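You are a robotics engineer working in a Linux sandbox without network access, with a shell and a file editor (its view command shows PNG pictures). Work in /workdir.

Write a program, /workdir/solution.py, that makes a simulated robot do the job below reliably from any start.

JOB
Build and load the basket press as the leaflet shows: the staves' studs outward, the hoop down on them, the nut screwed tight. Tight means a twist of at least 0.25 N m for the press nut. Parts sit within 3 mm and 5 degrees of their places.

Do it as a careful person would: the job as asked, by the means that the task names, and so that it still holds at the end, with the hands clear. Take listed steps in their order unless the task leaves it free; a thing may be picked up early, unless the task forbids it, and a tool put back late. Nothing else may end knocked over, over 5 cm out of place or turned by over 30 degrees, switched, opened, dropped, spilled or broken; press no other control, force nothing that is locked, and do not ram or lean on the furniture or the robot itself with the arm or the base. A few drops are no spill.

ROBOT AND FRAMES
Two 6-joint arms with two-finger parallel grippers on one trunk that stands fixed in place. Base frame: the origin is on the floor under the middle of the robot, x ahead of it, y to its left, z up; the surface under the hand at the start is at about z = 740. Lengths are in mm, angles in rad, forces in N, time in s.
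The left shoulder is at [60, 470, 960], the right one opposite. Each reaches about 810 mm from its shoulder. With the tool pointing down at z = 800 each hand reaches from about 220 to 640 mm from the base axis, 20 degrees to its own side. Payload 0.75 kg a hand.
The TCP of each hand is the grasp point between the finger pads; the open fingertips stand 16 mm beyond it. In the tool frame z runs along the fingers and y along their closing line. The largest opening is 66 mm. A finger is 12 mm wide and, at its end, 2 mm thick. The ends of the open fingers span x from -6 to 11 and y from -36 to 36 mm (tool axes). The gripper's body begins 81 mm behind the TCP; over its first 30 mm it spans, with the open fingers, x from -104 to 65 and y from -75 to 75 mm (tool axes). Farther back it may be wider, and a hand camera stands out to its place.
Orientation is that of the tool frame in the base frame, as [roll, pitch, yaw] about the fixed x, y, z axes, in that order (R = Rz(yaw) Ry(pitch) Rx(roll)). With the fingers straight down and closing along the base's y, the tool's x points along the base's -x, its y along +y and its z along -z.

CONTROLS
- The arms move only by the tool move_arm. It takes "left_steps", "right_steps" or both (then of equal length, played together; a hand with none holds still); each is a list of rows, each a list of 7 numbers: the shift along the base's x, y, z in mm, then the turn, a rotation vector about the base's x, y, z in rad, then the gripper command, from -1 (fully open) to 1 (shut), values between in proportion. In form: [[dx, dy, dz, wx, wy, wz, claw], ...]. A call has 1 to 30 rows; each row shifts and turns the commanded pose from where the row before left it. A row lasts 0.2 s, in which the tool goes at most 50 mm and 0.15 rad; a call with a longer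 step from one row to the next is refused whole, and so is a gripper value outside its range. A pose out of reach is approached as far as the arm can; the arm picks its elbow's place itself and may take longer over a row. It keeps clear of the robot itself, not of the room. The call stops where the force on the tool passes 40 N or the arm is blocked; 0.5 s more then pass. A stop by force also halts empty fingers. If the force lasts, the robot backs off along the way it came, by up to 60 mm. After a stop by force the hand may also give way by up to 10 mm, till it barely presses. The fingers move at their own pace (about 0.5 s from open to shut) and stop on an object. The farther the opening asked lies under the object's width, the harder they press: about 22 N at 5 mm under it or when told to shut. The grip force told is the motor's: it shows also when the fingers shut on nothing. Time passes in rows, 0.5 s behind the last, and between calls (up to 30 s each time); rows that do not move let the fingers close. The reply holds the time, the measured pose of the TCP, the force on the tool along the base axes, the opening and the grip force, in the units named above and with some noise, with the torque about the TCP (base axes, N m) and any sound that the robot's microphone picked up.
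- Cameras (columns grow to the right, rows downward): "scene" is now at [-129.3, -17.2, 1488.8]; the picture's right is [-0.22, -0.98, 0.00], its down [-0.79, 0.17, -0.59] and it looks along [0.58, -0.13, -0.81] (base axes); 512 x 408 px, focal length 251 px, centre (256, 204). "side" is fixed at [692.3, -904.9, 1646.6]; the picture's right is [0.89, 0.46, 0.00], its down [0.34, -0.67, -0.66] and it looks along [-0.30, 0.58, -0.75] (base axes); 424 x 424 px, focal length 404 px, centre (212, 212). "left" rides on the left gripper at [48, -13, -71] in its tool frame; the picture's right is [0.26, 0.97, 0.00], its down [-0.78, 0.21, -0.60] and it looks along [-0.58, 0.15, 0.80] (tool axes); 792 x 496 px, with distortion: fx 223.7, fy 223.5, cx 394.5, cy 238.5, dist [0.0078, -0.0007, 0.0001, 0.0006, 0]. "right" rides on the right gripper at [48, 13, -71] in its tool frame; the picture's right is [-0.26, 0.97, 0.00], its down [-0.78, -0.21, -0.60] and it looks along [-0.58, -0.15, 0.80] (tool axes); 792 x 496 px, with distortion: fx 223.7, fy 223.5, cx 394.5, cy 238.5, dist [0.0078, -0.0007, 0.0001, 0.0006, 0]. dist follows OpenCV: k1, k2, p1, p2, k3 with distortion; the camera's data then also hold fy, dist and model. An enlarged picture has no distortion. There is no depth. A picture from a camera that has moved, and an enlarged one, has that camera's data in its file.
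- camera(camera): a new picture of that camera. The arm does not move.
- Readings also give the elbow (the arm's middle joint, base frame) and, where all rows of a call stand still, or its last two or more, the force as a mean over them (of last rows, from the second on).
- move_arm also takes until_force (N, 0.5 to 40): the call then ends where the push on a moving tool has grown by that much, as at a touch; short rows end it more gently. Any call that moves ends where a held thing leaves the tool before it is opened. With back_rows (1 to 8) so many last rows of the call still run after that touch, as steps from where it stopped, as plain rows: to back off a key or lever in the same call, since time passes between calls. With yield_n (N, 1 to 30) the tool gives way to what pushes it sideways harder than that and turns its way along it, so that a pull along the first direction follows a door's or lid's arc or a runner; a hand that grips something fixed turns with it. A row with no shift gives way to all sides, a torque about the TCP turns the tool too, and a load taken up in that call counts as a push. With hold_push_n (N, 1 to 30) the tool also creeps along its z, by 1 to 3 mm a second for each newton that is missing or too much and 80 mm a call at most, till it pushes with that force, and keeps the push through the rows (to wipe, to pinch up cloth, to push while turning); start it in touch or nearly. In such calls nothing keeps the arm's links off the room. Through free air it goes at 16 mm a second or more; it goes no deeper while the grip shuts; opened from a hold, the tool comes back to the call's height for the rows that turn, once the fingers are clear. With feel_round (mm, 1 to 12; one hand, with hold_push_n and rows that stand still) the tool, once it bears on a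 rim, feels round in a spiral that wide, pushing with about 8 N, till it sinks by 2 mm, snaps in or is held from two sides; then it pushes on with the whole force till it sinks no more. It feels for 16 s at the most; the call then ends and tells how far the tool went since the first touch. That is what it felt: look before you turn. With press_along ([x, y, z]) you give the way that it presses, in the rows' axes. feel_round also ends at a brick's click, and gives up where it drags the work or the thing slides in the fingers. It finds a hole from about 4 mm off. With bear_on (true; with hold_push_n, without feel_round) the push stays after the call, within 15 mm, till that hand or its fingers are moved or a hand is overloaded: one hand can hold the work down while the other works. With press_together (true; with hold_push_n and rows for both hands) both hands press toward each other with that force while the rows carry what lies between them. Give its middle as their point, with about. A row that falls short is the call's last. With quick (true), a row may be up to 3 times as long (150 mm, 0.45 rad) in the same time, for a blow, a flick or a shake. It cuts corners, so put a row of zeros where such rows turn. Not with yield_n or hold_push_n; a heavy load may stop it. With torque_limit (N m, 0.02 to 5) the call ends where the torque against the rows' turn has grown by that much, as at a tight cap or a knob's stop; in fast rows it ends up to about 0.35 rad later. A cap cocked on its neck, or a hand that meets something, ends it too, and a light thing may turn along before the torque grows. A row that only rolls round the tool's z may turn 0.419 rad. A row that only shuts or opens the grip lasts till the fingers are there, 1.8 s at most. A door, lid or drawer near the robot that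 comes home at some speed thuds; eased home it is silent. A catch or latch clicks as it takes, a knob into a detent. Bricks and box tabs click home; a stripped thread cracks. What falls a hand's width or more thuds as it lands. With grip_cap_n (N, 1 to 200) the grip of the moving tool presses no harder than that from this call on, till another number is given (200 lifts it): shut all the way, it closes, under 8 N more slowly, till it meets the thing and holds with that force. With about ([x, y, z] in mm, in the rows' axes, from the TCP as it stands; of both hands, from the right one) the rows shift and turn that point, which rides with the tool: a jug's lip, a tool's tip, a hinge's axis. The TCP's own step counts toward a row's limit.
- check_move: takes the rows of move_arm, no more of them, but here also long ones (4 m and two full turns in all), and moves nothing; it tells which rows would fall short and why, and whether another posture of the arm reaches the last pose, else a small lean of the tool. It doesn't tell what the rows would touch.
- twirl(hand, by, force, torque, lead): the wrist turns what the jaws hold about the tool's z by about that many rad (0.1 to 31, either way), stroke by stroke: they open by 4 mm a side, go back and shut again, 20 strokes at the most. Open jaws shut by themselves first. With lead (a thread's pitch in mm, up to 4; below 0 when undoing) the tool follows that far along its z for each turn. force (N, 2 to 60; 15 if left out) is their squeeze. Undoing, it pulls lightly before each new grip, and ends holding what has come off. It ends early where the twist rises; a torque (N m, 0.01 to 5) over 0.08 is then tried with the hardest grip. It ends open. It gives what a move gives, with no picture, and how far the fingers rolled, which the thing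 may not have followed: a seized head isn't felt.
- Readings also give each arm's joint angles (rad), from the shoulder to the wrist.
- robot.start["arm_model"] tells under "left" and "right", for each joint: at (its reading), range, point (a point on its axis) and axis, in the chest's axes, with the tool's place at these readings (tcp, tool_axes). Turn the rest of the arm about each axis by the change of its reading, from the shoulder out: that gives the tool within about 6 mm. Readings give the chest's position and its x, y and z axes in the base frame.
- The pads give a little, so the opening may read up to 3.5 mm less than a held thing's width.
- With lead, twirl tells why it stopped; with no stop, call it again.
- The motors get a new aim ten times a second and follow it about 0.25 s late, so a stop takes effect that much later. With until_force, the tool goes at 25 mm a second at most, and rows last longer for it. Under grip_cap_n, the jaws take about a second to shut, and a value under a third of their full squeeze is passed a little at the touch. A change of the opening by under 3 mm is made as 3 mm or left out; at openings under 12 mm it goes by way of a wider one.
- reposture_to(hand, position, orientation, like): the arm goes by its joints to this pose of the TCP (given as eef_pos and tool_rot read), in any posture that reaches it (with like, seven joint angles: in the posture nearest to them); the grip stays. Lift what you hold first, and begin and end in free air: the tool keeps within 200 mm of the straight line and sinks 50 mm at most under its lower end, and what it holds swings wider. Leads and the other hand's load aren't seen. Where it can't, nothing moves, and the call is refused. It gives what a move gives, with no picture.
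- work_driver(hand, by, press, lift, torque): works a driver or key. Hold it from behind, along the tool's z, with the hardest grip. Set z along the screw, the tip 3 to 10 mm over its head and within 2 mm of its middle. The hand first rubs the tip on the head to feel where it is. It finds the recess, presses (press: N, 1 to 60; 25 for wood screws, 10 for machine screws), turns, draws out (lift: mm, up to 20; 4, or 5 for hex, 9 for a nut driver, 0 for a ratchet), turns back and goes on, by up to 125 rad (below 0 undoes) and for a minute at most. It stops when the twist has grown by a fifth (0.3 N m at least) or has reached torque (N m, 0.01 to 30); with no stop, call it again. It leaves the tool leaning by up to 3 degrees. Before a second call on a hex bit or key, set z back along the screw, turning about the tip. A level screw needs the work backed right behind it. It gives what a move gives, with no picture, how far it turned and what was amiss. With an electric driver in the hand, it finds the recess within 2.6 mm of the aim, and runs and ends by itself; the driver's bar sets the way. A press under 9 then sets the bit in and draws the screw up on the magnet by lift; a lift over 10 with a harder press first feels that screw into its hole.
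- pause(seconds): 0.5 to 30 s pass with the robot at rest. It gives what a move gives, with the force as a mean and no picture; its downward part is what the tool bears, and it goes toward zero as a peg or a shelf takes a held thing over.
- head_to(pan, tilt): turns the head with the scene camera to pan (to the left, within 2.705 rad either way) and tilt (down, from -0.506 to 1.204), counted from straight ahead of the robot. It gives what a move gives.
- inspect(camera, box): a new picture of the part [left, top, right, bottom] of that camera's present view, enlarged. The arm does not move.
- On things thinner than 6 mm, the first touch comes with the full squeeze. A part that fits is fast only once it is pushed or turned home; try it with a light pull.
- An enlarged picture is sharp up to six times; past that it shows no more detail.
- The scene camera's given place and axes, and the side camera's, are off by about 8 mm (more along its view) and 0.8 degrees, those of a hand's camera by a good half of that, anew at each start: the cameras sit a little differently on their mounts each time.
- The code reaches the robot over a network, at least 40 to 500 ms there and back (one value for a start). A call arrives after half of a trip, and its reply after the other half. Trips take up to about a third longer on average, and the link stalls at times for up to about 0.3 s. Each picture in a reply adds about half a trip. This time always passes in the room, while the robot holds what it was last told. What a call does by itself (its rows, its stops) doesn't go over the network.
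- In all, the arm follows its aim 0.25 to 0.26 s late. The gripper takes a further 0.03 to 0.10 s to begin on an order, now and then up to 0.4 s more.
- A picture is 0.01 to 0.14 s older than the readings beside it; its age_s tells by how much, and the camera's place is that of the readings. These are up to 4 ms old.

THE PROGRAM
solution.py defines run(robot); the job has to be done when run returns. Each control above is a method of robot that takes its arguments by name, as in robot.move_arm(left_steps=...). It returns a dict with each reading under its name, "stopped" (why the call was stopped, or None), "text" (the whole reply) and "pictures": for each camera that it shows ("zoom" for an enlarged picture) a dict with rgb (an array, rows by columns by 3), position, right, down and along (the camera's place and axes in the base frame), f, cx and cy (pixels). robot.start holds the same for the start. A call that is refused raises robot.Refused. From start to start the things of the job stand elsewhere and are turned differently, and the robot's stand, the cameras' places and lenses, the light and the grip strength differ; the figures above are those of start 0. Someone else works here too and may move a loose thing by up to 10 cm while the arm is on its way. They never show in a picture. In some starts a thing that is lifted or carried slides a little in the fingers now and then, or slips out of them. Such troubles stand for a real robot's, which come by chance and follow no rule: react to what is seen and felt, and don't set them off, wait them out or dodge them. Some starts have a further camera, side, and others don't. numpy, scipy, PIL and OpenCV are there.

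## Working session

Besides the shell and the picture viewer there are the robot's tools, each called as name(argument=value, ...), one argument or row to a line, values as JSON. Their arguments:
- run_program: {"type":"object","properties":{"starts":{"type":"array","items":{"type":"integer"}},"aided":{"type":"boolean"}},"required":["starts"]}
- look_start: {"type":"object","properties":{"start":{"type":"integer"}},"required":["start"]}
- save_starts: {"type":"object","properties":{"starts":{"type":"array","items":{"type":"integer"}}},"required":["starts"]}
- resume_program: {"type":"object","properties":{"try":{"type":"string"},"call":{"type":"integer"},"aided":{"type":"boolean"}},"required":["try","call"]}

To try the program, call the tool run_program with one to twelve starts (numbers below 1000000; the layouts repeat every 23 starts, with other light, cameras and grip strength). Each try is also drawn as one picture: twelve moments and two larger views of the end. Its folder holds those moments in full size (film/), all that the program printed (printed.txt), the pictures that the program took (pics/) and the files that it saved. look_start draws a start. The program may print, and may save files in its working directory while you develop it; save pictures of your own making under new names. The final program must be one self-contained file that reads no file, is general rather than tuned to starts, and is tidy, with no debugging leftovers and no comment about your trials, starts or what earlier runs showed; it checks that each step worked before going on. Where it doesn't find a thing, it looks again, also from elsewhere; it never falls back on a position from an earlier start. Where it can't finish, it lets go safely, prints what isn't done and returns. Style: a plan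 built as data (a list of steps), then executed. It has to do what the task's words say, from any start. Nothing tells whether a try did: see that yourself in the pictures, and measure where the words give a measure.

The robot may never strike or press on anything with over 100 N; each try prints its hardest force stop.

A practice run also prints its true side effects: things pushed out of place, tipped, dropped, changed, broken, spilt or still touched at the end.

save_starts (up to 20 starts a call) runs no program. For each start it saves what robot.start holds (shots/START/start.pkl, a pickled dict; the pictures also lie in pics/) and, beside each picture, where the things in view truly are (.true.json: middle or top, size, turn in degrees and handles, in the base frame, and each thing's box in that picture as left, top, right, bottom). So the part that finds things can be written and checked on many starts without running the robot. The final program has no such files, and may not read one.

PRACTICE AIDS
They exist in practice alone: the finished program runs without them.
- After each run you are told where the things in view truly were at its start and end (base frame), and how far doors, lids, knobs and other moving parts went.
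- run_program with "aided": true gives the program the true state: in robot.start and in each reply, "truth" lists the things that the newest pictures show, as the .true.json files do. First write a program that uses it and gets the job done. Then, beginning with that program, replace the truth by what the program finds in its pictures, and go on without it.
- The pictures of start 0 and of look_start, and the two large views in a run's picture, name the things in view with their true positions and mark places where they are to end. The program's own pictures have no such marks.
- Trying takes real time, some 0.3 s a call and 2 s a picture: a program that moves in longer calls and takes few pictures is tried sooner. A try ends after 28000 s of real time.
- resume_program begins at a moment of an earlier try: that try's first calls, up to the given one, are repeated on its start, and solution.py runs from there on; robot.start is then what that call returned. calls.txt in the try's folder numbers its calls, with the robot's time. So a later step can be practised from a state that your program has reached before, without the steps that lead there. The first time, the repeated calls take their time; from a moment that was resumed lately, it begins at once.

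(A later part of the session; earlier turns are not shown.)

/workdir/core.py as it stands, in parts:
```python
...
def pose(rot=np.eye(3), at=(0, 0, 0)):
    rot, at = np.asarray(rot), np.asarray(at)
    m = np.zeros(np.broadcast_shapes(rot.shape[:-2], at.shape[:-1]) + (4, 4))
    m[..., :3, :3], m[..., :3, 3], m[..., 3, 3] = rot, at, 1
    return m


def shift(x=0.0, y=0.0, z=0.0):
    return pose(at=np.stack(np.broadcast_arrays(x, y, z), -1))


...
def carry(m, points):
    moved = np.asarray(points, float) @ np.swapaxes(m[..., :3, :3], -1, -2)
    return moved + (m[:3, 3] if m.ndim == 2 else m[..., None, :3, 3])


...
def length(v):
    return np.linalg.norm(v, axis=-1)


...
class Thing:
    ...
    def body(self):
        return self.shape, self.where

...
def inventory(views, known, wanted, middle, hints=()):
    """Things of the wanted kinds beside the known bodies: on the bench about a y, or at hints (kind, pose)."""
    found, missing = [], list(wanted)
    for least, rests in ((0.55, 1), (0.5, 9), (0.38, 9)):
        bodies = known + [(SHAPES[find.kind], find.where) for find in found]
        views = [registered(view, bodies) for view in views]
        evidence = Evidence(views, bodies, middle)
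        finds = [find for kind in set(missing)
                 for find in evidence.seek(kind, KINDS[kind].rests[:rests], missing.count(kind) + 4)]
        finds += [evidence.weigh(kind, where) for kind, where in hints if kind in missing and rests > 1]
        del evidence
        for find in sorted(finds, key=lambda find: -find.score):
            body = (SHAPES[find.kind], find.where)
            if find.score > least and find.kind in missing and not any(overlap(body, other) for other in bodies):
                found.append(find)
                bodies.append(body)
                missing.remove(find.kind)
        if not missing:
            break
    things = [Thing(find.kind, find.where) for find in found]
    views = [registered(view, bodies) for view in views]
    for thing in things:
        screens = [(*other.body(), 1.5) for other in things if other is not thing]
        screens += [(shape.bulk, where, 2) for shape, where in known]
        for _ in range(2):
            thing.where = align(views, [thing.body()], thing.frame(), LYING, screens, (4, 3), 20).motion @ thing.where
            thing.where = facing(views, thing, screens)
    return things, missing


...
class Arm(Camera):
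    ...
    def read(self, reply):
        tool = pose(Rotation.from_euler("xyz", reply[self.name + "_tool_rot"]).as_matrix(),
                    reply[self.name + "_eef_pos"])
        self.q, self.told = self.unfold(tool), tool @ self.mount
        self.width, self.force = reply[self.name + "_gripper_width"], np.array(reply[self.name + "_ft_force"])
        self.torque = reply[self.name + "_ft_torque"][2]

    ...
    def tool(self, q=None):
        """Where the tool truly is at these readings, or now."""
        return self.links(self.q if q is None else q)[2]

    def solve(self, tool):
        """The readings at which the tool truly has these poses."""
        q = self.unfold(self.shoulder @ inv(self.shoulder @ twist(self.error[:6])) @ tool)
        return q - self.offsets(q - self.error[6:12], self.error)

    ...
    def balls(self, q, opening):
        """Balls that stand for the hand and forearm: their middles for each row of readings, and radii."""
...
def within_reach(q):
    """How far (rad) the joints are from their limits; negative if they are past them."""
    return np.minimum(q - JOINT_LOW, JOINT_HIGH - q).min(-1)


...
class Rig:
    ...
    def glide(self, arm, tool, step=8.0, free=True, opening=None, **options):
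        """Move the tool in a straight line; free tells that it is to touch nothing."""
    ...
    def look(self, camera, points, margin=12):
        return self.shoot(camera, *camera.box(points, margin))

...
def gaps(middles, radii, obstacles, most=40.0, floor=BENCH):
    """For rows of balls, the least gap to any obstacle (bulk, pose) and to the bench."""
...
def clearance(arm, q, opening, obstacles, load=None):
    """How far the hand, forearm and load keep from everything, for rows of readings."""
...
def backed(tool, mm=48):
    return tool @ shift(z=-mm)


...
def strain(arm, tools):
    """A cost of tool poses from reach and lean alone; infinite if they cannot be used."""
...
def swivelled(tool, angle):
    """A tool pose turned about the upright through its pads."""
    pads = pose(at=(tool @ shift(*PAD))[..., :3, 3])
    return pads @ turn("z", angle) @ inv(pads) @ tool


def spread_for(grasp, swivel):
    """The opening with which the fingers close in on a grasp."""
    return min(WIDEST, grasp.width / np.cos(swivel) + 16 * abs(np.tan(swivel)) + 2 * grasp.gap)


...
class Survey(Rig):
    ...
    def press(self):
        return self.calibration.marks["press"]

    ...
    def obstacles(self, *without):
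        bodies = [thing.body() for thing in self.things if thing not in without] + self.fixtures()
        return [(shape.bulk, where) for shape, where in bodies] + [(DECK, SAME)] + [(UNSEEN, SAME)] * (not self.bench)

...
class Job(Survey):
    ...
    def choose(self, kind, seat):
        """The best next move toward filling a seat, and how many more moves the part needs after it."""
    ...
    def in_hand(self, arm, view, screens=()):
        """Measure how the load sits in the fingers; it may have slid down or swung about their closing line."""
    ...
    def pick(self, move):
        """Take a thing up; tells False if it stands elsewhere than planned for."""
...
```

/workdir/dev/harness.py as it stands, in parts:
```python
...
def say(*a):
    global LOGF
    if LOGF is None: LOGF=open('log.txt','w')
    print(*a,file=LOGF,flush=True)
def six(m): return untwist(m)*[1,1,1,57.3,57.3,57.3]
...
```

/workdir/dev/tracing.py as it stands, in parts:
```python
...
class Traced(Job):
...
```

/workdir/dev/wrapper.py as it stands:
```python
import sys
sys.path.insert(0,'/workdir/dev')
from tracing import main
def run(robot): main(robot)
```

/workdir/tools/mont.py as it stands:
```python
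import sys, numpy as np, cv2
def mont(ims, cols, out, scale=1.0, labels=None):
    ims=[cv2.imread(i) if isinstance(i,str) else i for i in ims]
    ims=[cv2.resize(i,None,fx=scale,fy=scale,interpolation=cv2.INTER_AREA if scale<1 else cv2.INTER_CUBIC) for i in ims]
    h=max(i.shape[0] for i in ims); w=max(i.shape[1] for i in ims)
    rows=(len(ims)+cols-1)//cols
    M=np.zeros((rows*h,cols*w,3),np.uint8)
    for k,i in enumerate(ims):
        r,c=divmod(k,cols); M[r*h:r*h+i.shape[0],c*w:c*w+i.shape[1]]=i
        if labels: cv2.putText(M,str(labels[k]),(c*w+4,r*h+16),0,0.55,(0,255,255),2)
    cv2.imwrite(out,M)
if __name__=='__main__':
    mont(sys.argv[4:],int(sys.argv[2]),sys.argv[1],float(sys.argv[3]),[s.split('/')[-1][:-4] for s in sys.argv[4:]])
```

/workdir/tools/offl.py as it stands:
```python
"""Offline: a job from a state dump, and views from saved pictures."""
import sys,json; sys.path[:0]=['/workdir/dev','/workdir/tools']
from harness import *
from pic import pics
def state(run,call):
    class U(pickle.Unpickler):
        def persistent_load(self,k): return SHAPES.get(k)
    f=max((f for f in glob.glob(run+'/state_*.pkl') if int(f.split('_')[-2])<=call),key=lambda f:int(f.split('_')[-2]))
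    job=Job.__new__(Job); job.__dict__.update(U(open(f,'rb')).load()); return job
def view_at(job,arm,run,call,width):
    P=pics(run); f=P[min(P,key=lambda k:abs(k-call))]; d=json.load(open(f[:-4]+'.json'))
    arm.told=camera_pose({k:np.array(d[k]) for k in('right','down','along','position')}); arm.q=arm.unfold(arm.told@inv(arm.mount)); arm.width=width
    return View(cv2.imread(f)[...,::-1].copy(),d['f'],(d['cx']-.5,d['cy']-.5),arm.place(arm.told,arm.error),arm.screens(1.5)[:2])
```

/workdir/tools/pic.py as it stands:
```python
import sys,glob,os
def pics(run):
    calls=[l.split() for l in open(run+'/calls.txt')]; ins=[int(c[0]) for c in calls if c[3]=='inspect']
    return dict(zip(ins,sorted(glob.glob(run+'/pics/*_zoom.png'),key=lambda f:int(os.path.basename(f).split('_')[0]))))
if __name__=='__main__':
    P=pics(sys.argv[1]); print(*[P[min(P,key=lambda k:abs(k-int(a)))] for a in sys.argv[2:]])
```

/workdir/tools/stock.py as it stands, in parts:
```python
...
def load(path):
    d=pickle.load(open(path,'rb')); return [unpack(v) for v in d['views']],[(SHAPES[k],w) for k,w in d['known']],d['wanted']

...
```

View /workdir/runs/023_start55/stock2.jpg

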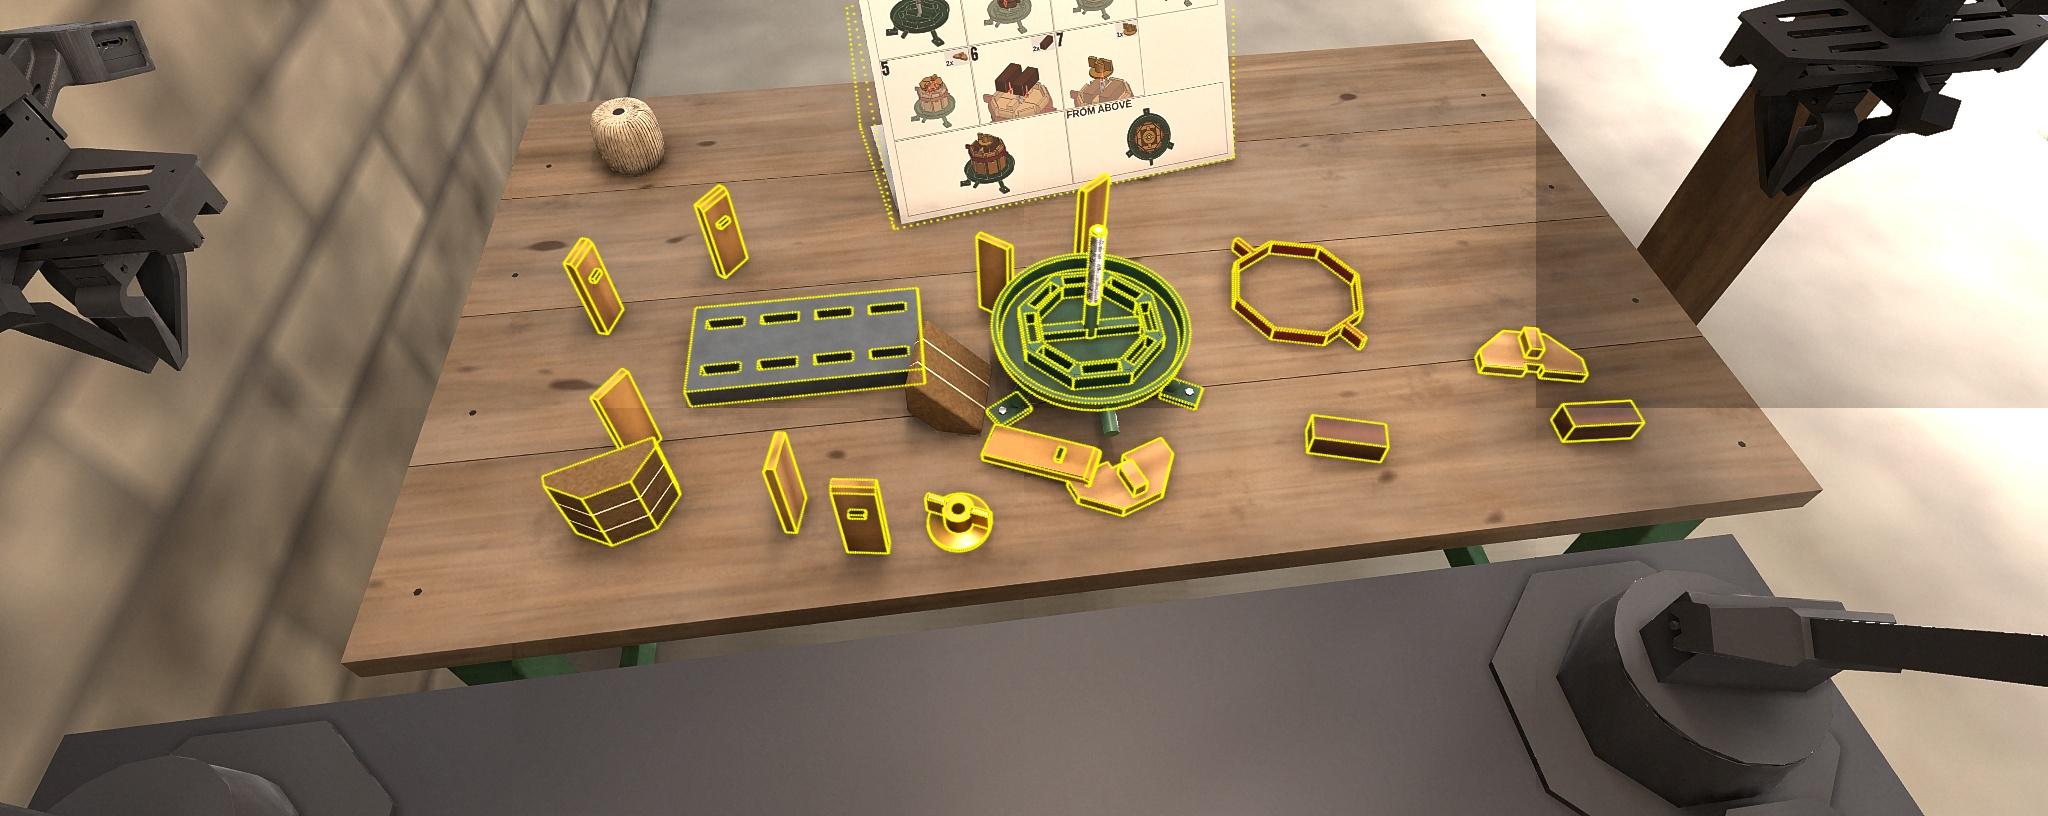

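```bash
cd /workdir; cat > solution.py <<'E'
import sys; sys.path[:0]=['/workdir/dev']
from tracing import *
def run(robot):
    job=Traced(robot)
    arm=job.right
    thing=min((t for t in job.things if t.kind=='parcel'),key=lambda t:length(t.where[:2,3]-(397,49)))
    m,more=Job.choose(job,'parcel',1)
    g=KINDS['parcel'].grasps[m.grasp]
    KINDS['parcel'].grasps[m.grasp]=g._replace(pose=shift(z=-16)@g.pose)
    try: job.pick(m)
    except Trouble as t: say(t)
    for k in range(7):
        job.glide(arm,shift(z=15)@arm.tool(),step=5,free=False)
        try: job.in_hand(arm,job.look(arm,carry(arm.tool()@arm.load.held,thing.shape.corners)),[(*o.body(),1) for o in job.things if o is not thing])
        except Trouble as t: say(t)
        say(job.robot.time,arm.tool()[2,3],arm.width,six(arm.load.grasp.pose@arm.load.held))
E
```

```text
(no output)
```

resume_program(
  try="023_start55",
  call=97,
)

```text
start 55: the program ran to its end; ended at 258 s after 24 calls; force stops 0; side effects: none; picture: runs/024_start55/film.png
truly, at the start (base frame, mm): oak stave middle [567.0, -67.0, 792.0], turned 53.0 degrees; oak stave middle [298.0, 75.0, 792.0], turned -101.0 degrees; oak stave middle [642.0, -179.0, 792.0], turned 126.0 degrees; oak stave middle [341.0, 141.0, 792.0], turned 168.0 degrees; oak stave middle [430.0, 285.0, 792.0], turned 143.0 degrees; oak stave middle [664.0, 216.0, 792.0], turned -39.0 degrees; oak stave middle [406.0, -23.0, 792.0], turned 159.0 degrees; oak stave middle [598.0, 337.0, 792.0], turned -18.0 degrees; iron hoop middle [546.0, -390.0, 748.0], turned 30.0 degrees; pomace parcel middle [400.0, 53.0, 780.0], turned -87.0 degrees; half board middle [335.0, -164.0, 753.0], turned 110.0 degrees; press block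 middle [342.0, -621.0, 753.0], turned -4.0 degrees; pomace parcel middle [353.0, 285.0, 780.0], turned 108.0 degrees; half board middle [434.0, -598.0, 753.0], turned -103.0 degrees; press block middle [352.0, -376.0, 753.0], turned 164.0 degrees; press nut middle [315.0, -6.0, 756.0], turned 64.0 degrees
truly, at the end (base frame, mm): oak stave middle [567.0, -67.0, 792.0], turned 53.0 degrees; oak stave middle [298.0, 75.0, 792.0], turned -101.0 degrees; oak stave middle [642.0, -179.0, 792.0], turned 126.0 degrees; oak stave middle [341.0, 141.0, 792.0], turned 168.0 degrees; oak stave middle [430.0, 285.0, 792.0], turned 143.0 degrees; oak stave middle [664.0, 216.0, 792.0], turned -39.0 degrees; oak stave middle [376.0, -83.0, 754.0], turned 161.0 degrees; oak stave middle [598.0, 337.0, 792.0], turned -18.0 degrees; iron hoop middle [546.0, -390.0, 748.0], turned 30.0 degrees; pomace parcel middle [442.0, 3.0, 771.0], turned -71.0 degrees; half board middle [335.0, -164.0, 753.0], turned 111.0 degrees; press block middle [342.0, -621.0, 753.0], turned -4.0 degrees; pomace parcel middle [353.0, 285.0, 780.0], turned 108.0 degrees; half board middle [434.0, -598.0, 753.0], turned -103.0 degrees; press block middle [352.0, -376.0, 753.0], turned 164.0 degrees; press nut middle [315.0, -6.0, 756.0], turned 64.0 degrees
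```

```bash
cd /workdir; cut -c1-220 runs/024_start55/log.txt; ls runs/024_start55/*.jpg; python3 tools/mont.py /tmp/m.png 3 0.6 $(ls runs/024_start55/o*in_hand.jpg | head -6)
```

```text
restored /workdir/runs/023_start55/state_0097_221.2.pkl 0
   102 locate 0.80/101 [ 0.1  0.4 -0.2  1.2  0.1 -0.1]
      grip 105 w 36.4 F [-1.4 -1.6  0.3]
   107 in_hand 0.27/220 [ 0.1 -0.4 -0.7 -0.3 -0.1  0.1] | 0.36/71 [-4.2  0.9 -1.4  1.3  0.5 -2.8] | 0.34/75 [-1.4  1.  -2.2  1.1 -2.5 -2.1] | 0.22/59 [-1.1  1.6 -2.1  1.5 -0.9 -3.5]
the parcel is not seen well in the fingers
   109 in_hand 0.58/145 [-0.  -0.5 -1.  -0.2 -0.1 -0. ]
247.4 834.4567670798853 36.4 [ 0.35  0.34  0.93 -0.13  0.13  0.11]
   111 in_hand 0.56/161 [ 0.1 -0.1  0.1  0.   0.  -0.1]
249.0 843.5203675658959 36.4 [ 0.43  0.52  0.76 -0.06  0.11  0.15]
   113 in_hand 0.57/189 [ 0.1  0.5 -0.  -0.1  0.1 -0. ]
250.8 852.8759406119343 36.4 [ 0.58 -0.01  0.74 -0.13  0.06  0.23]
   115 in_hand 0.57/199 [ 0.  -0.3  0.1 -0.   0.2  0. ]
252.4 863.6481877456271 36.4 [ 0.77  0.21  0.57 -0.17 -0.17  0.21]
   117 in_hand 0.53/206 [-0.1 -0.1 -0.2  0.  -0.1  0. ]
254.0 873.6117688255985 36.4 [ 0.71  0.36  0.78 -0.16 -0.07  0.16]
   119 in_hand 0.57/216 [-0.   0.1  0.2 -0.1  0.1 -0. ]
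255.8 883.6885529634932 36.4 [ 0.66  0.26  0.59 -0.19 -0.18  0.23]
   STOPPED 120 stopped in row 4 (right hand): the held thing left the tool; the commanded pose is now the measured one
the parcel has left the fingers
257.6 897.6099937878395 0.0 [ 0.66  0.26  0.59 -0.19 -0.18  0.23]
runs/024_start55/o0102_locate.jpg
runs/024_start55/o0107_in_hand.jpg
runs/024_start55/o0107b_in_hand.jpg
runs/024_start55/o0109_in_hand.jpg
runs/024_start55/o0111_in_hand.jpg
runs/024_start55/o0113_in_hand.jpg
runs/024_start55/o0115_in_hand.jpg
runs/024_start55/o0117_in_hand.jpg
runs/024_start55/o0119_in_hand.jpg
```

```bash
cd /workdir; python3 - <<'E'
s=open('solution.py').read()
s=s.replace("shift(z=-16)@g.pose","shift(-15,0,-6)@g.pose").replace("range(7)","range(2)").replace("shift(z=15)@arm.tool()","shift(z=45)@arm.tool()")
open('solution.py','w').write(s)
E
cat solution.py | sed -n 8,14p
```

```text
    g=KINDS['parcel'].grasps[m.grasp]
    KINDS['parcel'].grasps[m.grasp]=g._replace(pose=shift(-15,0,-6)@g.pose)
    try: job.pick(m)
    except Trouble as t: say(t)
    for k in range(2):
        job.glide(arm,shift(z=45)@arm.tool(),step=5,free=False)
        try: job.in_hand(arm,job.look(arm,carry(arm.tool()@arm.load.held,thing.shape.corners)),[(*o.body(),1) for o in job.things if o is not thing])
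```

resume_program(
  try="023_start55",
  call=97,
)

```text
start 55: the program ran to its end; ended at 252 s after 14 calls; force stops 0; side effects: none; picture: runs/025_start55/film.png
truly, at the start (base frame, mm): oak stave middle [567.0, -67.0, 792.0], turned 53.0 degrees; oak stave middle [298.0, 75.0, 792.0], turned -101.0 degrees; oak stave middle [642.0, -179.0, 792.0], turned 126.0 degrees; oak stave middle [341.0, 141.0, 792.0], turned 168.0 degrees; oak stave middle [430.0, 285.0, 792.0], turned 143.0 degrees; oak stave middle [664.0, 216.0, 792.0], turned -39.0 degrees; oak stave middle [406.0, -23.0, 792.0], turned 159.0 degrees; oak stave middle [598.0, 337.0, 792.0], turned -18.0 degrees; iron hoop middle [546.0, -390.0, 748.0], turned 30.0 degrees; pomace parcel middle [400.0, 53.0, 780.0], turned -87.0 degrees; half board middle [335.0, -164.0, 753.0], turned 110.0 degrees; press block middle [342.0, -621.0, 753.0], turned -4.0 degrees; pomace parcel middle [353.0, 285.0, 780.0], turned 108.0 degrees; half board middle [434.0, -598.0, 753.0], turned -103.0 degrees; press block middle [352.0, -376.0, 753.0], turned 164.0 degrees; press nut middle [315.0, -6.0, 756.0], turned 64.0 degrees
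truly, at the end (base frame, mm): oak stave middle [567.0, -67.0, 792.0], turned 53.0 degrees; oak stave middle [298.0, 75.0, 792.0], turned -101.0 degrees; oak stave middle [642.0, -179.0, 792.0], turned 126.0 degrees; oak stave middle [341.0, 141.0, 792.0], turned 168.0 degrees; oak stave middle [430.0, 285.0, 792.0], turned 143.0 degrees; oak stave middle [664.0, 216.0, 792.0], turned -39.0 degrees; oak stave middle [406.0, -23.0, 792.0], turned 159.0 degrees; oak stave middle [598.0, 337.0, 792.0], turned -18.0 degrees; iron hoop middle [546.0, -390.0, 748.0], turned 30.0 degrees; pomace parcel middle [398.0, 49.0, 780.0], turned -87.0 degrees; half board middle [335.0, -164.0, 753.0], turned 110.0 degrees; press block middle [342.0, -621.0, 753.0], turned -4.0 degrees; pomace parcel middle [353.0, 285.0, 780.0], turned 108.0 degrees; half board middle [434.0, -598.0, 753.0], turned -103.0 degrees; press block middle [352.0, -376.0, 753.0], turned 164.0 degrees; press nut middle [315.0, -6.0, 756.0], turned 64.0 degrees
```

```bash
cd /workdir; cut -c1-220 runs/025_start55/log.txt
```

```text
restored /workdir/runs/023_start55/state_0097_221.2.pkl 1
   102 locate 0.68/136 [ 0.   0.5 -0.1  0.7  0.1  0.1]
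      grip 105 w 36.4 F [-0.4 -1.7  3. ]
   107 in_hand 0.40/231 [ 0.8 -0.3 -0.6 -0.6 -0.2 -0.2] | 0.62/71 [ 0.4  1.8 -4.6  0.7  1.3 -0.2] | 0.55/77 [ 5.4  2.3 -4.4 -0.1 -2.4 -0. ] | 0.51/78 [ 8.2  2.9 -4.5  0.4  1.1 -0.7]
   STOPPED 108 stopped in row 7 (right hand): the held thing left the tool; the commanded pose is now the measured one
the parcel has left the fingers
248.7 861.9533230343328 0.0 [-34.34   1.49   5.89  -1.23  32.11  -4.35]
the parcel has left the fingers
252.0 919.271291197112 0.0 [-34.34   1.49   5.89  -1.23  32.11  -4.35]
```

```bash
cd /workdir; cp dev/wrapper.py solution.py; cat > tools/bias.py <<'E'
import sys,re,numpy as np
np.set_printoptions(precision=1,suppress=True,linewidth=200)
kinds=sys.argv[1].split(',')
for d in sys.argv[2:]:
    for l in open(d+'/log.txt'):
        if l.startswith('=='): kind=l.split()[2]; head=' '.join(l.split()[1:4])+' '+l[l.index('pad'):l.index('swivel')]
        m=re.match(r'\s+off \[([^\]]*)\] held \[([^\]]*)\] w \S+ F \[([^\]]*)\]',l)
        if m: off,held,F=(np.array(g.split(),float) for g in m.groups())
        m=re.match(r'\s+sits (\w+) \[([^\]]*)\]',l)
        if m and kind in kinds: 
            s=np.array(m.group(2).split(),float); print(d[5:],head,'off',off,'held',held,'F',F,'end',s[[0,1,5]])
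E
python3 tools/bias.py parcel runs/018_start2[478] runs/022_start50 runs/023*
```

```text
018_start24 128 parcel 1 pad [-15.   0.  71.] lean 30  off [ 1.   0.1  0.1 -0.1 -0.1  0.3] held [-2.1 -0.3 -0.6 -0.4  1.5 -0.7] F [-0.5 -0.1 10.2] end [1.5 0.1 0.4]
018_start24 193 parcel 0 pad [-15.   0.  71.] lean 15  off [-0.6 -0.9  0.8 -0.2 -0.1  0.6] held [-0.  -2.4 -1.  -1.   0.6 -0.4] F [-1.4 -2.8  9.9] end [-1.   0.1  0.8]
018_start27 155 parcel 1 pad [15.  0. 71.] lean 30  off [0.5 0.1 1.2 0.1 0.1 0.5] held [ 1.4 -2.1 -2.2  0.2 -0.6  0.5] F [-2.3 -3.6  7.9] end [-1.   1.2 -0.2]
018_start27 193 parcel 0 pad [15.  0. 71.] lean 30  off [ 0.9 -0.  -0.4  0.2 -0.4  0.3] held [ 0.3 -0.3 -0.2  0.3 -1.3  0.4] F [ 1.7 -2.1 12.3] end [ 1.1 -0.2  0. ]
018_start28 130 parcel 1 pad [15.  0. 71.] lean 30  off [ 0.  -1.   0.2 -0.3  0.1  0.4] held [1.7 0.5 1.7 0.3 0.6 0.2] F [-0.4 -1.9  3.8] end [ 0.2 -0.9  1.3]
018_start28 196 parcel 0 pad [15.  0. 71.] lean 30  off [ 1.1  0.2  0.1  0.1 -0.2  0. ] held [ 1.7 -0.8  1.   0.3 -0.5 -0.1] F [-3.1  3.4  5. ] end [1.  0.  0.2]
022_start50 185 parcel 1 pad [15.  0. 71.] lean 15  off [ 0.3 -0.5  0.2 -0.6 -0.1  0. ] held [ 0.1  1.8 -1.8  1.4 -0.6 -0. ] F [-2.  -0.7  4.9] end [-0.  -0.4 -0.1]
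022_start50 210 parcel 0 pad [15.  0. 71.] lean 30  off [-0.4 -0.3  1.3 -0.  -0.1 -0.1] held [-0.3  2.   0.9  1.1 -0.5  0.2] F [-2.4  3.8 -1.4] end [ 1.7  0.4 -0.4]
023_start52 106 parcel 1 pad [-15.   0.  71.] lean 15  off [ 0.2 -0.2  0.2 -0.4  0.   0.1] held [ 1.8 -1.  -0.8 -0.5 -0.1 -0.4] F [-5.6 -4.5  5.9] end [0.8 1.  0.1]
023_start52 143 parcel 0 pad [15.  0. 71.] lean 45  off [-0.1 -0.2  0.3 -0.   0.3 -0.2] held [-2.   0.1  1.5  0.2 -0.2 -1.2] F [ 1.4 -0.4  4.4] end [ 0.9 -0.2  0.6]
023_start54 93 parcel 1 pad [-15.   0.  71.] lean 30  off [ 0.1 -0.2  0.2  0.1 -0.1 -0. ] held [-0.3 -0.4 -0.8  0.1 -0.2  0.5] F [-0.8  0.9  0.2] end [ 0.3  0.2 -0.1]
023_start54 117 parcel 0 pad [15.  0. 71.] lean 30  off [ 0.6  0.1 -0.   0.1 -0.1 -0.1] held [-1.   0.1  1.4  0.  -0.1 -0. ] F [-1.   2.6  3.6] end [1.5 0.3 0. ]
023_start55 351 parcel 1 pad [15.  0. 71.] lean 15  off [ 0.5 -0.6  0.8 -0.4 -0.4  0.7] held [ 5.4  2.  -4.5  1.4 -4.5  0.4] F [-3.1 -1.3  3. ] end [ 0.7 -2.   0.7]
023_start55 500 parcel 1 pad [15.  0. 71.] lean 45  off [-0.2  1.   0.4  0.1  0.3 -0.3] held [-0.9  3.9 -0.7  0.5 -1.  -9.6] F [-2.  -1.7  1.2] end [0.5 0.7 0.5]
023_start58 99 parcel 1 pad [15.  0. 71.] lean 30  off [ 0.1 -0.8  0.4 -0.3  0.   0.2] held [ 0.5 -0.1 -0.8 -0.1 -0.1 -0. ] F [ 0.5 -0.7  1.3] end [-0.2 -0.5 -0. ]
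023_start58 124 parcel 0 pad [15.  0. 71.] lean 30  off [-0.1 -0.1  0.2 -0.2  0.   0.4] held [-1.6 -1.6  2.3 -0.5  0.1  0.2] F [ 5.1 -6.   0.6] end [ 0.2  0.1 -0.2]
```

```bash
cd /workdir; python3 tools/mont.py /tmp/m.png 2 1.0 runs/023_start55/o0372_gauge.jpg runs/023_start55/o0377_confirm.jpg
```

```text
(no output)
```

View /tmp/m.png

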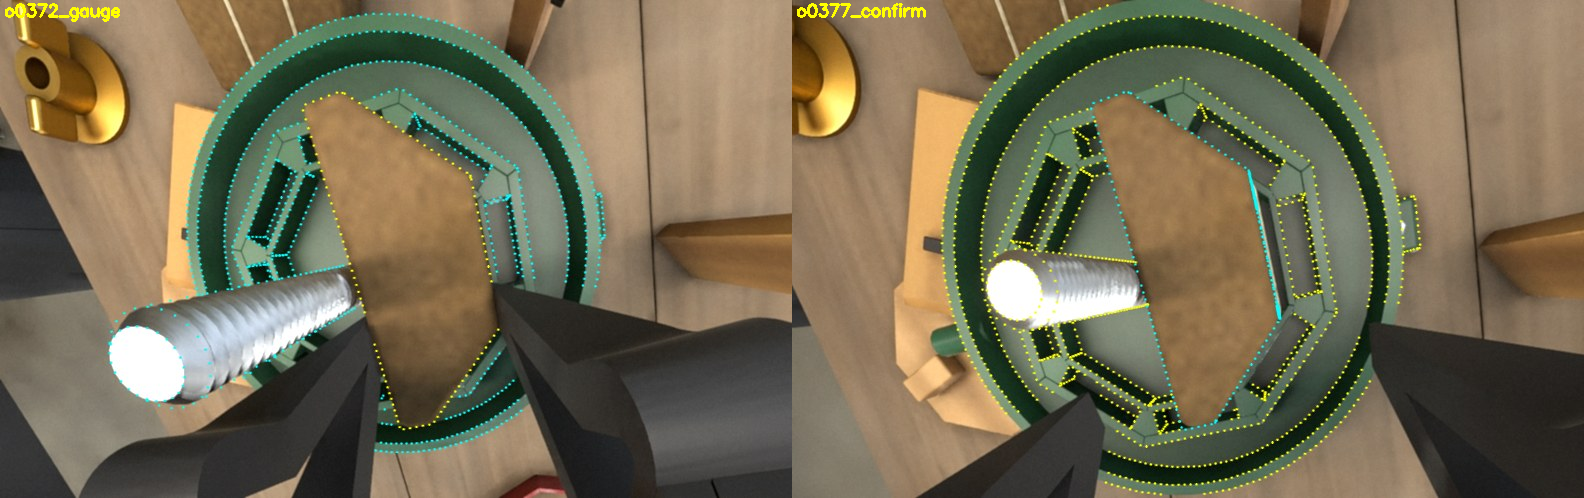

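```bash
cd /workdir; cat tools/truth.py; python3 - <<'E'
import json,glob
f=sorted(glob.glob('/workdir/shots/9/pics/*scene*.true.json')+glob.glob('/workdir/shots/9/*scene*.true.json'))[0]
d=json.load(open(f)); 
print(type(d), len(d))
L=d if isinstance(d,list) else d.get('things',d)
seen=set()
for t in L:
    if t['name'] not in seen: seen.add(t['name']); print(json.dumps(t)[:420])
E
```

```text
import json,glob,sys
def truth(s):
    T={}
    for f in glob.glob(f'/workdir/shots/{s}/pics/*.true.json'):
        for t in json.load(open(f))['things']:
            T[(t['name'],tuple(t['centre']))]=t
    return [T[k] for k in sorted(T)]
if __name__=='__main__':
    import pickle
    for s in range(23):
        T=truth(s)
        d=pickle.load(open(f'/workdir/shots/{s}/start.pkl','rb'))
        print(s,len(T),'chest',d['chest position'],'L',d['left_eef_pos'],'R',d['right_eef_pos'], list(d['pictures']), d['pictures']['left']['f'],d['pictures']['left']['rgb'].shape, d['pictures']['scene']['f'])
        print('   ',' '.join(f"{t['name'].split()[1][:3]}({t['centre'][0]:.0f},{t['centre'][1]:.0f},{t['yaw']:.0f})" for t in T), set(t['foot_top_z'][0] for t in T), set((t['name'][-3:],tuple(t['size'])) for t in T) if s<3 else '', set(t['tilt'] for t in T))
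<class 'dict'> 2
{"name": "oak stave", "centre": [567.0, -67.0, 792.0], "size": [36.0, 15.0, 104.0], "yaw": 53.0, "tilt": 0, "foot_top_z": [740.0, 844.0], "box": [219, 189, 227, 207]}
{"name": "iron hoop", "centre": [546.0, -389.0, 748.0], "size": [184.0, 132.0, 16.0], "yaw": 30.0, "tilt": 0, "foot_top_z": [740.0, 756.0], "box": [279, 184, 310, 206]}
{"name": "pomace parcel", "centre": [399.0, 53.0, 780.0], "size": [92.0, 37.0, 80.0], "yaw": -87.0, "tilt": 0, "foot_top_z": [740.0, 820.0], "box": [187, 225, 215, 248]}
{"name": "half board", "centre": [335.0, -164.0, 753.0], "size": [101.0, 50.0, 27.0], "yaw": 110.0, "tilt": 0, "foot_top_z": [740.0, 767.0], "box": [246, 232, 269, 250]}
{"name": "press block", "centre": [342.0, -620.0, 753.0], "size": [26.0, 68.0, 26.0], "yaw": -4.0, "tilt": 0, "foot_top_z": [740.0, 766.0], "box": [352, 212, 371, 222]}
{"name": "press nut", "centre": [315.0, -6.0, 756.0], "size": [60.0, 53.0, 32.0], "yaw": 64.0, "tilt": 0, "foot_top_z": [740.0, 772.0], "box": [213, 250, 229, 264]}
```

```bash
cd /workdir; grep -E "^==|^STOCK|^PRINT" runs/023_start58/log.txt | cut -c1-200 | head -24; echo; grep -n -B8 -A8 "STOPPED 830" runs/023_start54/log.txt | cut -c1-200; grep -B12 -A3 "route None" runs/023_start52/log.txt | cut -c1-200 | head -30
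```

```text
STOCK 1 9 views missing [] odd hoop[ 702. -379.  738.]~hoop[-12.   6.  -2.   0.  -0. 179.] board[ 486. -555.  737.]~board[-8. -9. -3. -0.  0. -1.] 30s
== 99 parcel 1 right from [336.  23. 740.] to [510. -57. 790.] more 0 cost 1.5 w 36.4 pad [15.  0. 71.] lean 30 swivel 0.00 0.6s
== 124 parcel 0 left from [340. 273. 739.] to [455. -57. 790.] more 0 cost 1.5 w 36.4 pad [15.  0. 71.] lean 30 swivel 0.00 0.3s
== 147 stave 7 left from [436. 248. 740.] to [523. -17. 790.] more 0 cost 1.4 w 10 pad [ 0.  0. 92.] lean 30 swivel 0.00 1.6s
== 170 stave 6 left from [458. 377. 740.] to [300.  20. 740.] more 1 cost 3.2 w 10 pad [ 0.  0. 92.] lean 1 swivel 0.00 3.4s
== 187 stave 6 right from [300.  19. 740.] to [539. -58. 790.] more 0 cost 1.5 w 10 pad [ 0.  0. 92.] lean 30 swivel 0.00 0.9s
== 216 stave 0 left from [362. 145. 740.] to [483.  -0. 790.] more 0 cost 1.2 w 10 pad [ 0.  0. 92.] lean 30 swivel 0.00 0.5s
== 238 stave 5 left from [633. 405. 744.] to [300.  20. 740.] more 1 cost 3.0 w 10 pad [ 0.  0. 92.] lean 15 swivel 0.00 2.2s
== 255 stave 5 right from [301.  21. 740.] to [522. -98. 790.] more 0 cost 1.2 w 10 pad [ 0.  0. 92.] lean 15 swivel 0.00 0.7s
== 303 stave 1 right from [ 572. -204.  740.] to [442. -17. 790.] more 0 cost 1.2 w 10 pad [ 0.  0. 92.] lean 15 swivel 0.00 0.4s
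== 327 stave 4 left from [590.  65. 740.] to [300.  20. 740.] more 1 cost 3.1 w 10 pad [ 0.  0. 92.] lean 30 swivel 0.00 1.7s
== 346 stave 4 right from [303.  19. 741.] to [ 482. -114.  790.] more 0 cost 1.1 w 10 pad [ 0.  0. 92.] lean 1 swivel 0.00 0.3s
== 376 stave 2 left from [644. 212. 739.] to [425. -57. 790.] more 0 cost 1.4 w 10 pad [ 0.  0. 92.] lean 30 swivel 0.00 0.2s
PRINT Trouble: no stave can be reached
STOCK 2 9 views missing [] odd 9s
PRINT Trouble: no stave can be reached
STOCK 3 9 views missing [] odd 8s
PRINT Trouble: no stave can be reached
STOCK 4 8 views missing [] odd 8s
PRINT Trouble: no stave can be reached
STOCK 5 9 views missing [] odd hoop[ 702. -380.  737.]~hoop[-12.   7.  -3.   1.  -0. 179.] 17s
PRINT Trouble: no stave can be reached
PRINT Not done: stand the staves in their slots, studs outward; lower the hoop onto the studs; lay in the half boards; lay on the blocks; set the nut on the spindle; screw the nut tight

333-   772 locate 0.66/232 [-0.2 -0.3  0.   0.2  0.3  0.7]
334-      grip 776 w 25.5 F [6.6 8.6 0.4]
335-   783 locate 0.64/235 [ 0.1 -0.1  0.2  0.1  0.3  1.2]
336-      grip 786 w 25.5 F [-3.6 -3.3 -0.5]
337-   STOPPED 787 stopped in row 23 (right hand): the torque grew by the amount asked; the commanded pose is now the measured one
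338-   818 locate 0.49/221 [ 0.4  0.4  0.1  0.1 -0.1  2.2]
339-      settle False 5 [41.7 48.3 12.2  0.8 -0.6 22.5]
340-      grip 824 w 0.0 F [7.6 6.8 0.1]
341:   STOPPED 830 stopped in row 21 (right hand): the force on the tool passed its limit at 40 N (the readings are from after the stop); the commanded pose is now the measured one
342-PRINT Trouble: the right arm was stopped on its way: stopped in row 21 (right hand): the force on the tool passed its limit at 40 N (the readings are from after the stop); the commanded pose is no
343-    at sweep < travel < tighten < attempt
344-STOCK 2 9 views missing [] odd 3s
345-   872 locate 0.48/234 [-0.2 -0.5  1.2  0.   0.1 -2.8]
346-   STOPPED 873 stopped in row 22 (right hand): the arm was blocked (hand on something outside); the commanded pose is now the measured one
347-   STOPPED 874 stopped in row 8 (right hand): the arm was blocked (hand on something outside); the commanded pose is now the measured one
348-   STOPPED 875 stopped in row 8 (right hand): the arm was blocked (hand on something outside); the commanded pose is now the measured one
349-   STOPPED 876 stopped in row 7 (right hand): the arm was blocked (hand on something outside); the commanded pose is now the measured one
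      off [ 0.1 16.  35.3 -0.6 -0.1 -0.1] held [-0.9  1.5  1.6  0.6  0.3  0.1] w 8.8 F [ 0.1 -0.4  0.9]
   493 gauge 0.70/152 [-0.1 -0.3 -0.2 -0.5  0.2  0.2] | 0.65/571 [ 0.2  0.4 -0.2 -0.  -0.1  0.1]
      off [-0.7  0.6  8.4  0.8  0.3 -0.3] held [-1.2  2.   1.8  1.1  0.5 -0.1] w 8.8 F [-0.2  0.6  1.3]
   495 gauge 0.74/141 [ 0.1 -0.5  0.1 -0.7  0.2  0.4] | 0.63/519 [-0.2  0.2 -0.3 -0.  -0.1  0.2]
      off [ 0.1 -0.1 -0.3  0.5  0.2 -0.7] held [-1.7  2.6  1.7  1.8  0.7 -0.5] w 8.9 F [ 0.1  1.5 11.2]
   500 confirm 0.63/797 [ 0.1  0.4 -0.2 -0.  -0.1  0.2] | 0.76/187 [ 0.4 -0.3  0.4  0.  -0.2 -0.4]
      sits True [ 0.6 -0.2  0.   0.   0.  -0.4]
## 500 fill hoop 0 t=1079
== 500 hoop 0 right from [ 509. -322.  740.] to [ 430. -149.  864.] more 0 cost 1.1 w 6 pad [77.  0. 10.] lean 1 swivel 0.00 1.1s
   503 locate 0.86/248 [ 0.  -1.1 -0.2  0.   0.2  0. ]
      grip 508 w 5.5 F [ 2.3  0.6 -0.4]
   510 in_hand 0.84/208 [ 0.5 -0.1  0.6  0.3 -0.4 -0.2]
      route None 1.4s
      route None 1.0s
PRINT Trouble: the hoop cannot be brought to its place
    at approach < fill < attempt
STOCK 2 9 views missing [] odd 8s
```

```bash
cd /workdir; cat tools/feas.py; python3 - <<'E'
import cv2
im=cv2.imread('/workdir/runs/023_start58/stock2.jpg'); cv2.imwrite('/tmp/m.png',cv2.resize(im,None,fx=.7,fy=.7,interpolation=cv2.INTER_AREA))
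E
```

```text
import sys,time
sys.path.insert(0,'/workdir/dev')
from harness import *
class Fake:
    def __init__(s,d): s.start=d
def rough_press(d):
    p=d['pictures']['scene']; im=p['rgb'].astype(float)
    g=(im[...,1]>1.15*im[...,0])&(im[...,1]>1.08*im[...,2])&(im[...,1]>15)
    v,u=np.nonzero(g)
    ray=p['along']+np.outer((u+.5-p['cx'])/p['f'],p['right'])+np.outer((v+.5-p['cy'])/p['f'],p['down'])
    P=p['position']+ray*((790-p['position'][2])/ray[:,2])[:,None]
    P=P[(P[:,0]>200)&(P[:,0]<680)&(abs(P[:,1])<600)]
    c=np.median(P,0)
    for _ in range(5): c=P[np.linalg.norm(P-c,axis=1)<100].mean(0)
    return c
def desc(m):
    g=KINDS[m.thing.kind].grasps[m.grasp]; T=m.goal@g.pose; S=m.thing.where@g.pose
    return f"{m.thing.kind[:2]}{m.arm.name[0].upper()}{g.width:.0f}/{np.degrees(np.arccos(-S[2,2]*.99999)):.0f}/{np.degrees(np.arccos(-T[2,2]*.99999)):.0f}:{m.cost:.1f}"+('~%.2f'%m.swivel if m.swivel else '')
if __name__=='__main__':
  for s in map(int,sys.argv[1:]):
    d=pickle.load(open(f'/workdir/shots/{s}/start.pkl','rb')); job=Job(Fake(d)); t0=time.time()
    if not cached(job,d):
        c=rough_press(d); P=shift(c[0],c[1],BENCH)
        job.calibration.marks={'press':P,'rack':P@shift(50,280)@turn('z',PI/2)}
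    job.things=truth_things(s); bench(job); job.scenery=[(SHAPES['leaflet'],shift(job.press[0,3]+275,job.press[1,3]-20,BENCH))]
    out=[]
    for kind in('parcel','stave','hoop','board','block','nut'):
        for seat in job.open_seats(kind):
            for i in range(4):
                try: m,more=job.choose(kind,seat); direct=not more
                except Trouble as e:
                    out.append('!!'+kind); t=[t for t in job.things if t.kind==kind and t.seat is None][0]; t.seat=seat; t.where=job.press@KINDS[kind].seats[seat]; break
                if m.cost>(4 if more else 2.2) or m.swivel or (kind=='stave' and KINDS[kind].grasps[m.grasp].width>20): out.append(desc(m)+'>'*more)
                m.thing.where=m.goal
                if direct: m.thing.seat=seat; break
                m.thing.moves+=1
    print(s,job.press[:2,3].round(),round(length(job.press[:2,3]-(60,-470))),f'{time.time()-t0:.0f}s',' '.join(out),flush=True)
```

View /tmp/m.png

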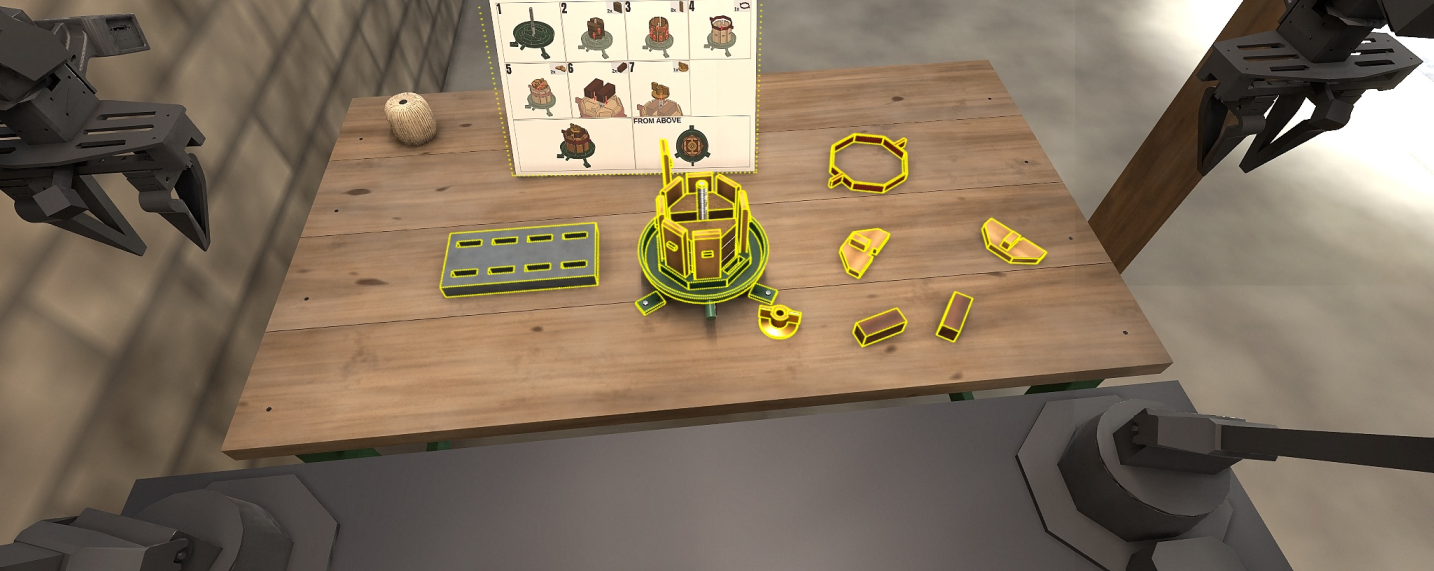

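```bash
cd /workdir; cat > /tmp/t.py <<'E'
import sys; sys.path[:0]=['/workdir/tools']
from offl import *
job=state('runs/023_start58',420)
t=[t for t in job.things if t.kind=='stave' and t.seat is None][0]; print(six(t.where), six(job.scenery[0][1]))
obs=job.obstacles(t); G=KINDS['stave'].grasps
for arm in job.arms:
    tools=swivelled(t.where@np.array([g.pose for g in G])[:,None],SWIVELS)
    c=strain(arm,tools)
    print(arm.name,np.isfinite(c).sum())
    for k,j in np.argwhere(np.isfinite(c)):
        mid,rad=arm.balls(arm.solve(backed(tools[k,j],np.array([0,12,28,48]))),spread_for(G[k],SWIVELS[j]))
        gs=[gaps(mid,rad,[o],40.,floor=0).min() for o in obs]; i=np.argmin(gs)
        if gs[i]>-12: print('  ',k,G[k].width,(G[k].pose@shift(*PAD))[:3,3].round(),'sw %.2f lean %.0f c %.2f'%(SWIVELS[j],np.degrees(np.arccos(-tools[k,j][2,2])),c[k,j]),'gap %.1f'%gs[i],obs[i][1][:3,3].round())
E
python3 /tmp/t.py | head -50; sed -n '336,362p' runs/023_start54/log.txt | cut -c1-150
```

```text
[ 664.48  -13.53  740.35    0.13    0.18 -177.87] [725.    42.79 740.     0.     0.    -5.16]
right 13
left 0
      grip 786 w 25.5 F [-3.6 -3.3 -0.5]
   STOPPED 787 stopped in row 23 (right hand): the torque grew by the amount asked; the commanded pose is now the measured one
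   818 locate 0.49/221 [ 0.4  0.4  0.1  0.1 -0.1  2.2]
      settle False 5 [41.7 48.3 12.2  0.8 -0.6 22.5]
      grip 824 w 0.0 F [7.6 6.8 0.1]
   STOPPED 830 stopped in row 21 (right hand): the force on the tool passed its limit at 40 N (the readings are from after the stop); the commanded po
PRINT Trouble: the right arm was stopped on its way: stopped in row 21 (right hand): the force on the tool passed its limit at 40 N (the readings are 
    at sweep < travel < tighten < attempt
STOCK 2 9 views missing [] odd 3s
   872 locate 0.48/234 [-0.2 -0.5  1.2  0.   0.1 -2.8]
   STOPPED 873 stopped in row 22 (right hand): the arm was blocked (hand on something outside); the commanded pose is now the measured one
   STOPPED 874 stopped in row 8 (right hand): the arm was blocked (hand on something outside); the commanded pose is now the measured one
   STOPPED 875 stopped in row 8 (right hand): the arm was blocked (hand on something outside); the commanded pose is now the measured one
   STOPPED 876 stopped in row 7 (right hand): the arm was blocked (hand on something outside); the commanded pose is now the measured one
   STOPPED 877 stopped in row 7 (right hand): the arm was blocked (hand on something outside); the commanded pose is now the measured one
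      settle False 5 [  5.6   4.4 -18.3   0.4   0.7 -97.4]
      grip 878 w 34.2 F [ 2.1  1.9 -1.1]
   STOPPED 879 stopped in row 3 (right hand): the torque grew by the amount asked; the commanded pose is now the measured one
PRINT The press is built and the nut is tight.
END 884 calls t=1862 real 1089
```

```bash
cd /workdir; cat > /tmp/t.py <<'E'
import sys; sys.path[:0]=['/workdir/tools']
from offl import *
job=state('runs/023_start52',512)
arm=job.right; print(arm.q,arm.load.thing.kind,arm.tool()[:3,3])
obs=job.obstacles(arm.load.thing)
for tw in KINDS['hoop'].twins:
  seat=job.press@KINDS['hoop'].seats[0]@tw
  for e in KINDS['hoop'].entries:
    q=arm.solve(seat@shift(*e)@inv(arm.load.held)); print(e,q,within_reach(q).round(2),clearance(arm,q[None],arm.width,obs,arm.load))
print(clearance(arm,arm.q[None],arm.width,obs,arm.load))
for up in (45,90,140,200,260):
    q=arm.solve(shift(z=up)@arm.tool()); print(up,q,within_reach(q).round(2),clearance(arm,q[None],arm.width,obs,arm.load))
E
python3 /tmp/t.py; grep -A3 "^== .* hoop" runs/023_start52/log.txt | cut -c1-200
```

```text
[ 0.15  0.67  1.53 -0.01  0.94  1.44] hoop [ 529.11 -401.63  781.57]
(0, 0, 52) [ 0.83  0.75  0.84 -0.02  1.57 -0.78] 0.42 [21.8]
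(0, 0, 80) [ 0.83  0.76  0.73 -0.02  1.66 -0.78] 0.31 [40.]
(0, 0, 52) [ 0.58  0.33  1.55 -0.01  1.26  2.11] 0.86 [21.8]
(0, 0, 80) [ 0.58  0.3   1.49 -0.01  1.34  2.11] 0.78 [40.]
[8.74]
45 [ 0.15  0.59  1.51 -0.01  1.05  1.44] 0.6 [5.67]
90 [ 0.15  0.52  1.47 -0.01  1.16  1.44] 0.67 [32.87]
140 [ 0.15  0.46  1.39 -0.01  1.3   1.44] 0.73 [38.35]
200 [ 0.15  0.42  1.25 -0.01  1.47  1.44] 0.65 [40.]
260 [ 0.15  0.42  1.05 -0.01  1.68  1.44] 0.44 [40.]
== 500 hoop 0 right from [ 509. -322.  740.] to [ 430. -149.  864.] more 0 cost 1.1 w 6 pad [77.  0. 10.] lean 1 swivel 0.00 1.1s
   503 locate 0.86/248 [ 0.  -1.1 -0.2  0.   0.2  0. ]
      grip 508 w 5.5 F [ 2.3  0.6 -0.4]
   510 in_hand 0.84/208 [ 0.5 -0.1  0.6  0.3 -0.4 -0.2]
--
== 574 hoop 0 right from [ 510. -320.  740.] to [ 430. -149.  864.] more 0 cost 1.2 w 6 pad [77.  0. 10.] lean 30 swivel 0.00 0.5s
   577 locate 0.85/234 [-0.9 -0.3 -0.  -0.1 -0.  -0.1]
      grip 582 w 5.4 F [-5.9  0.6  3.6]
   584 in_hand 0.90/247 [-1.   0.   0.3 -0.1  0.1 -0.1]
```

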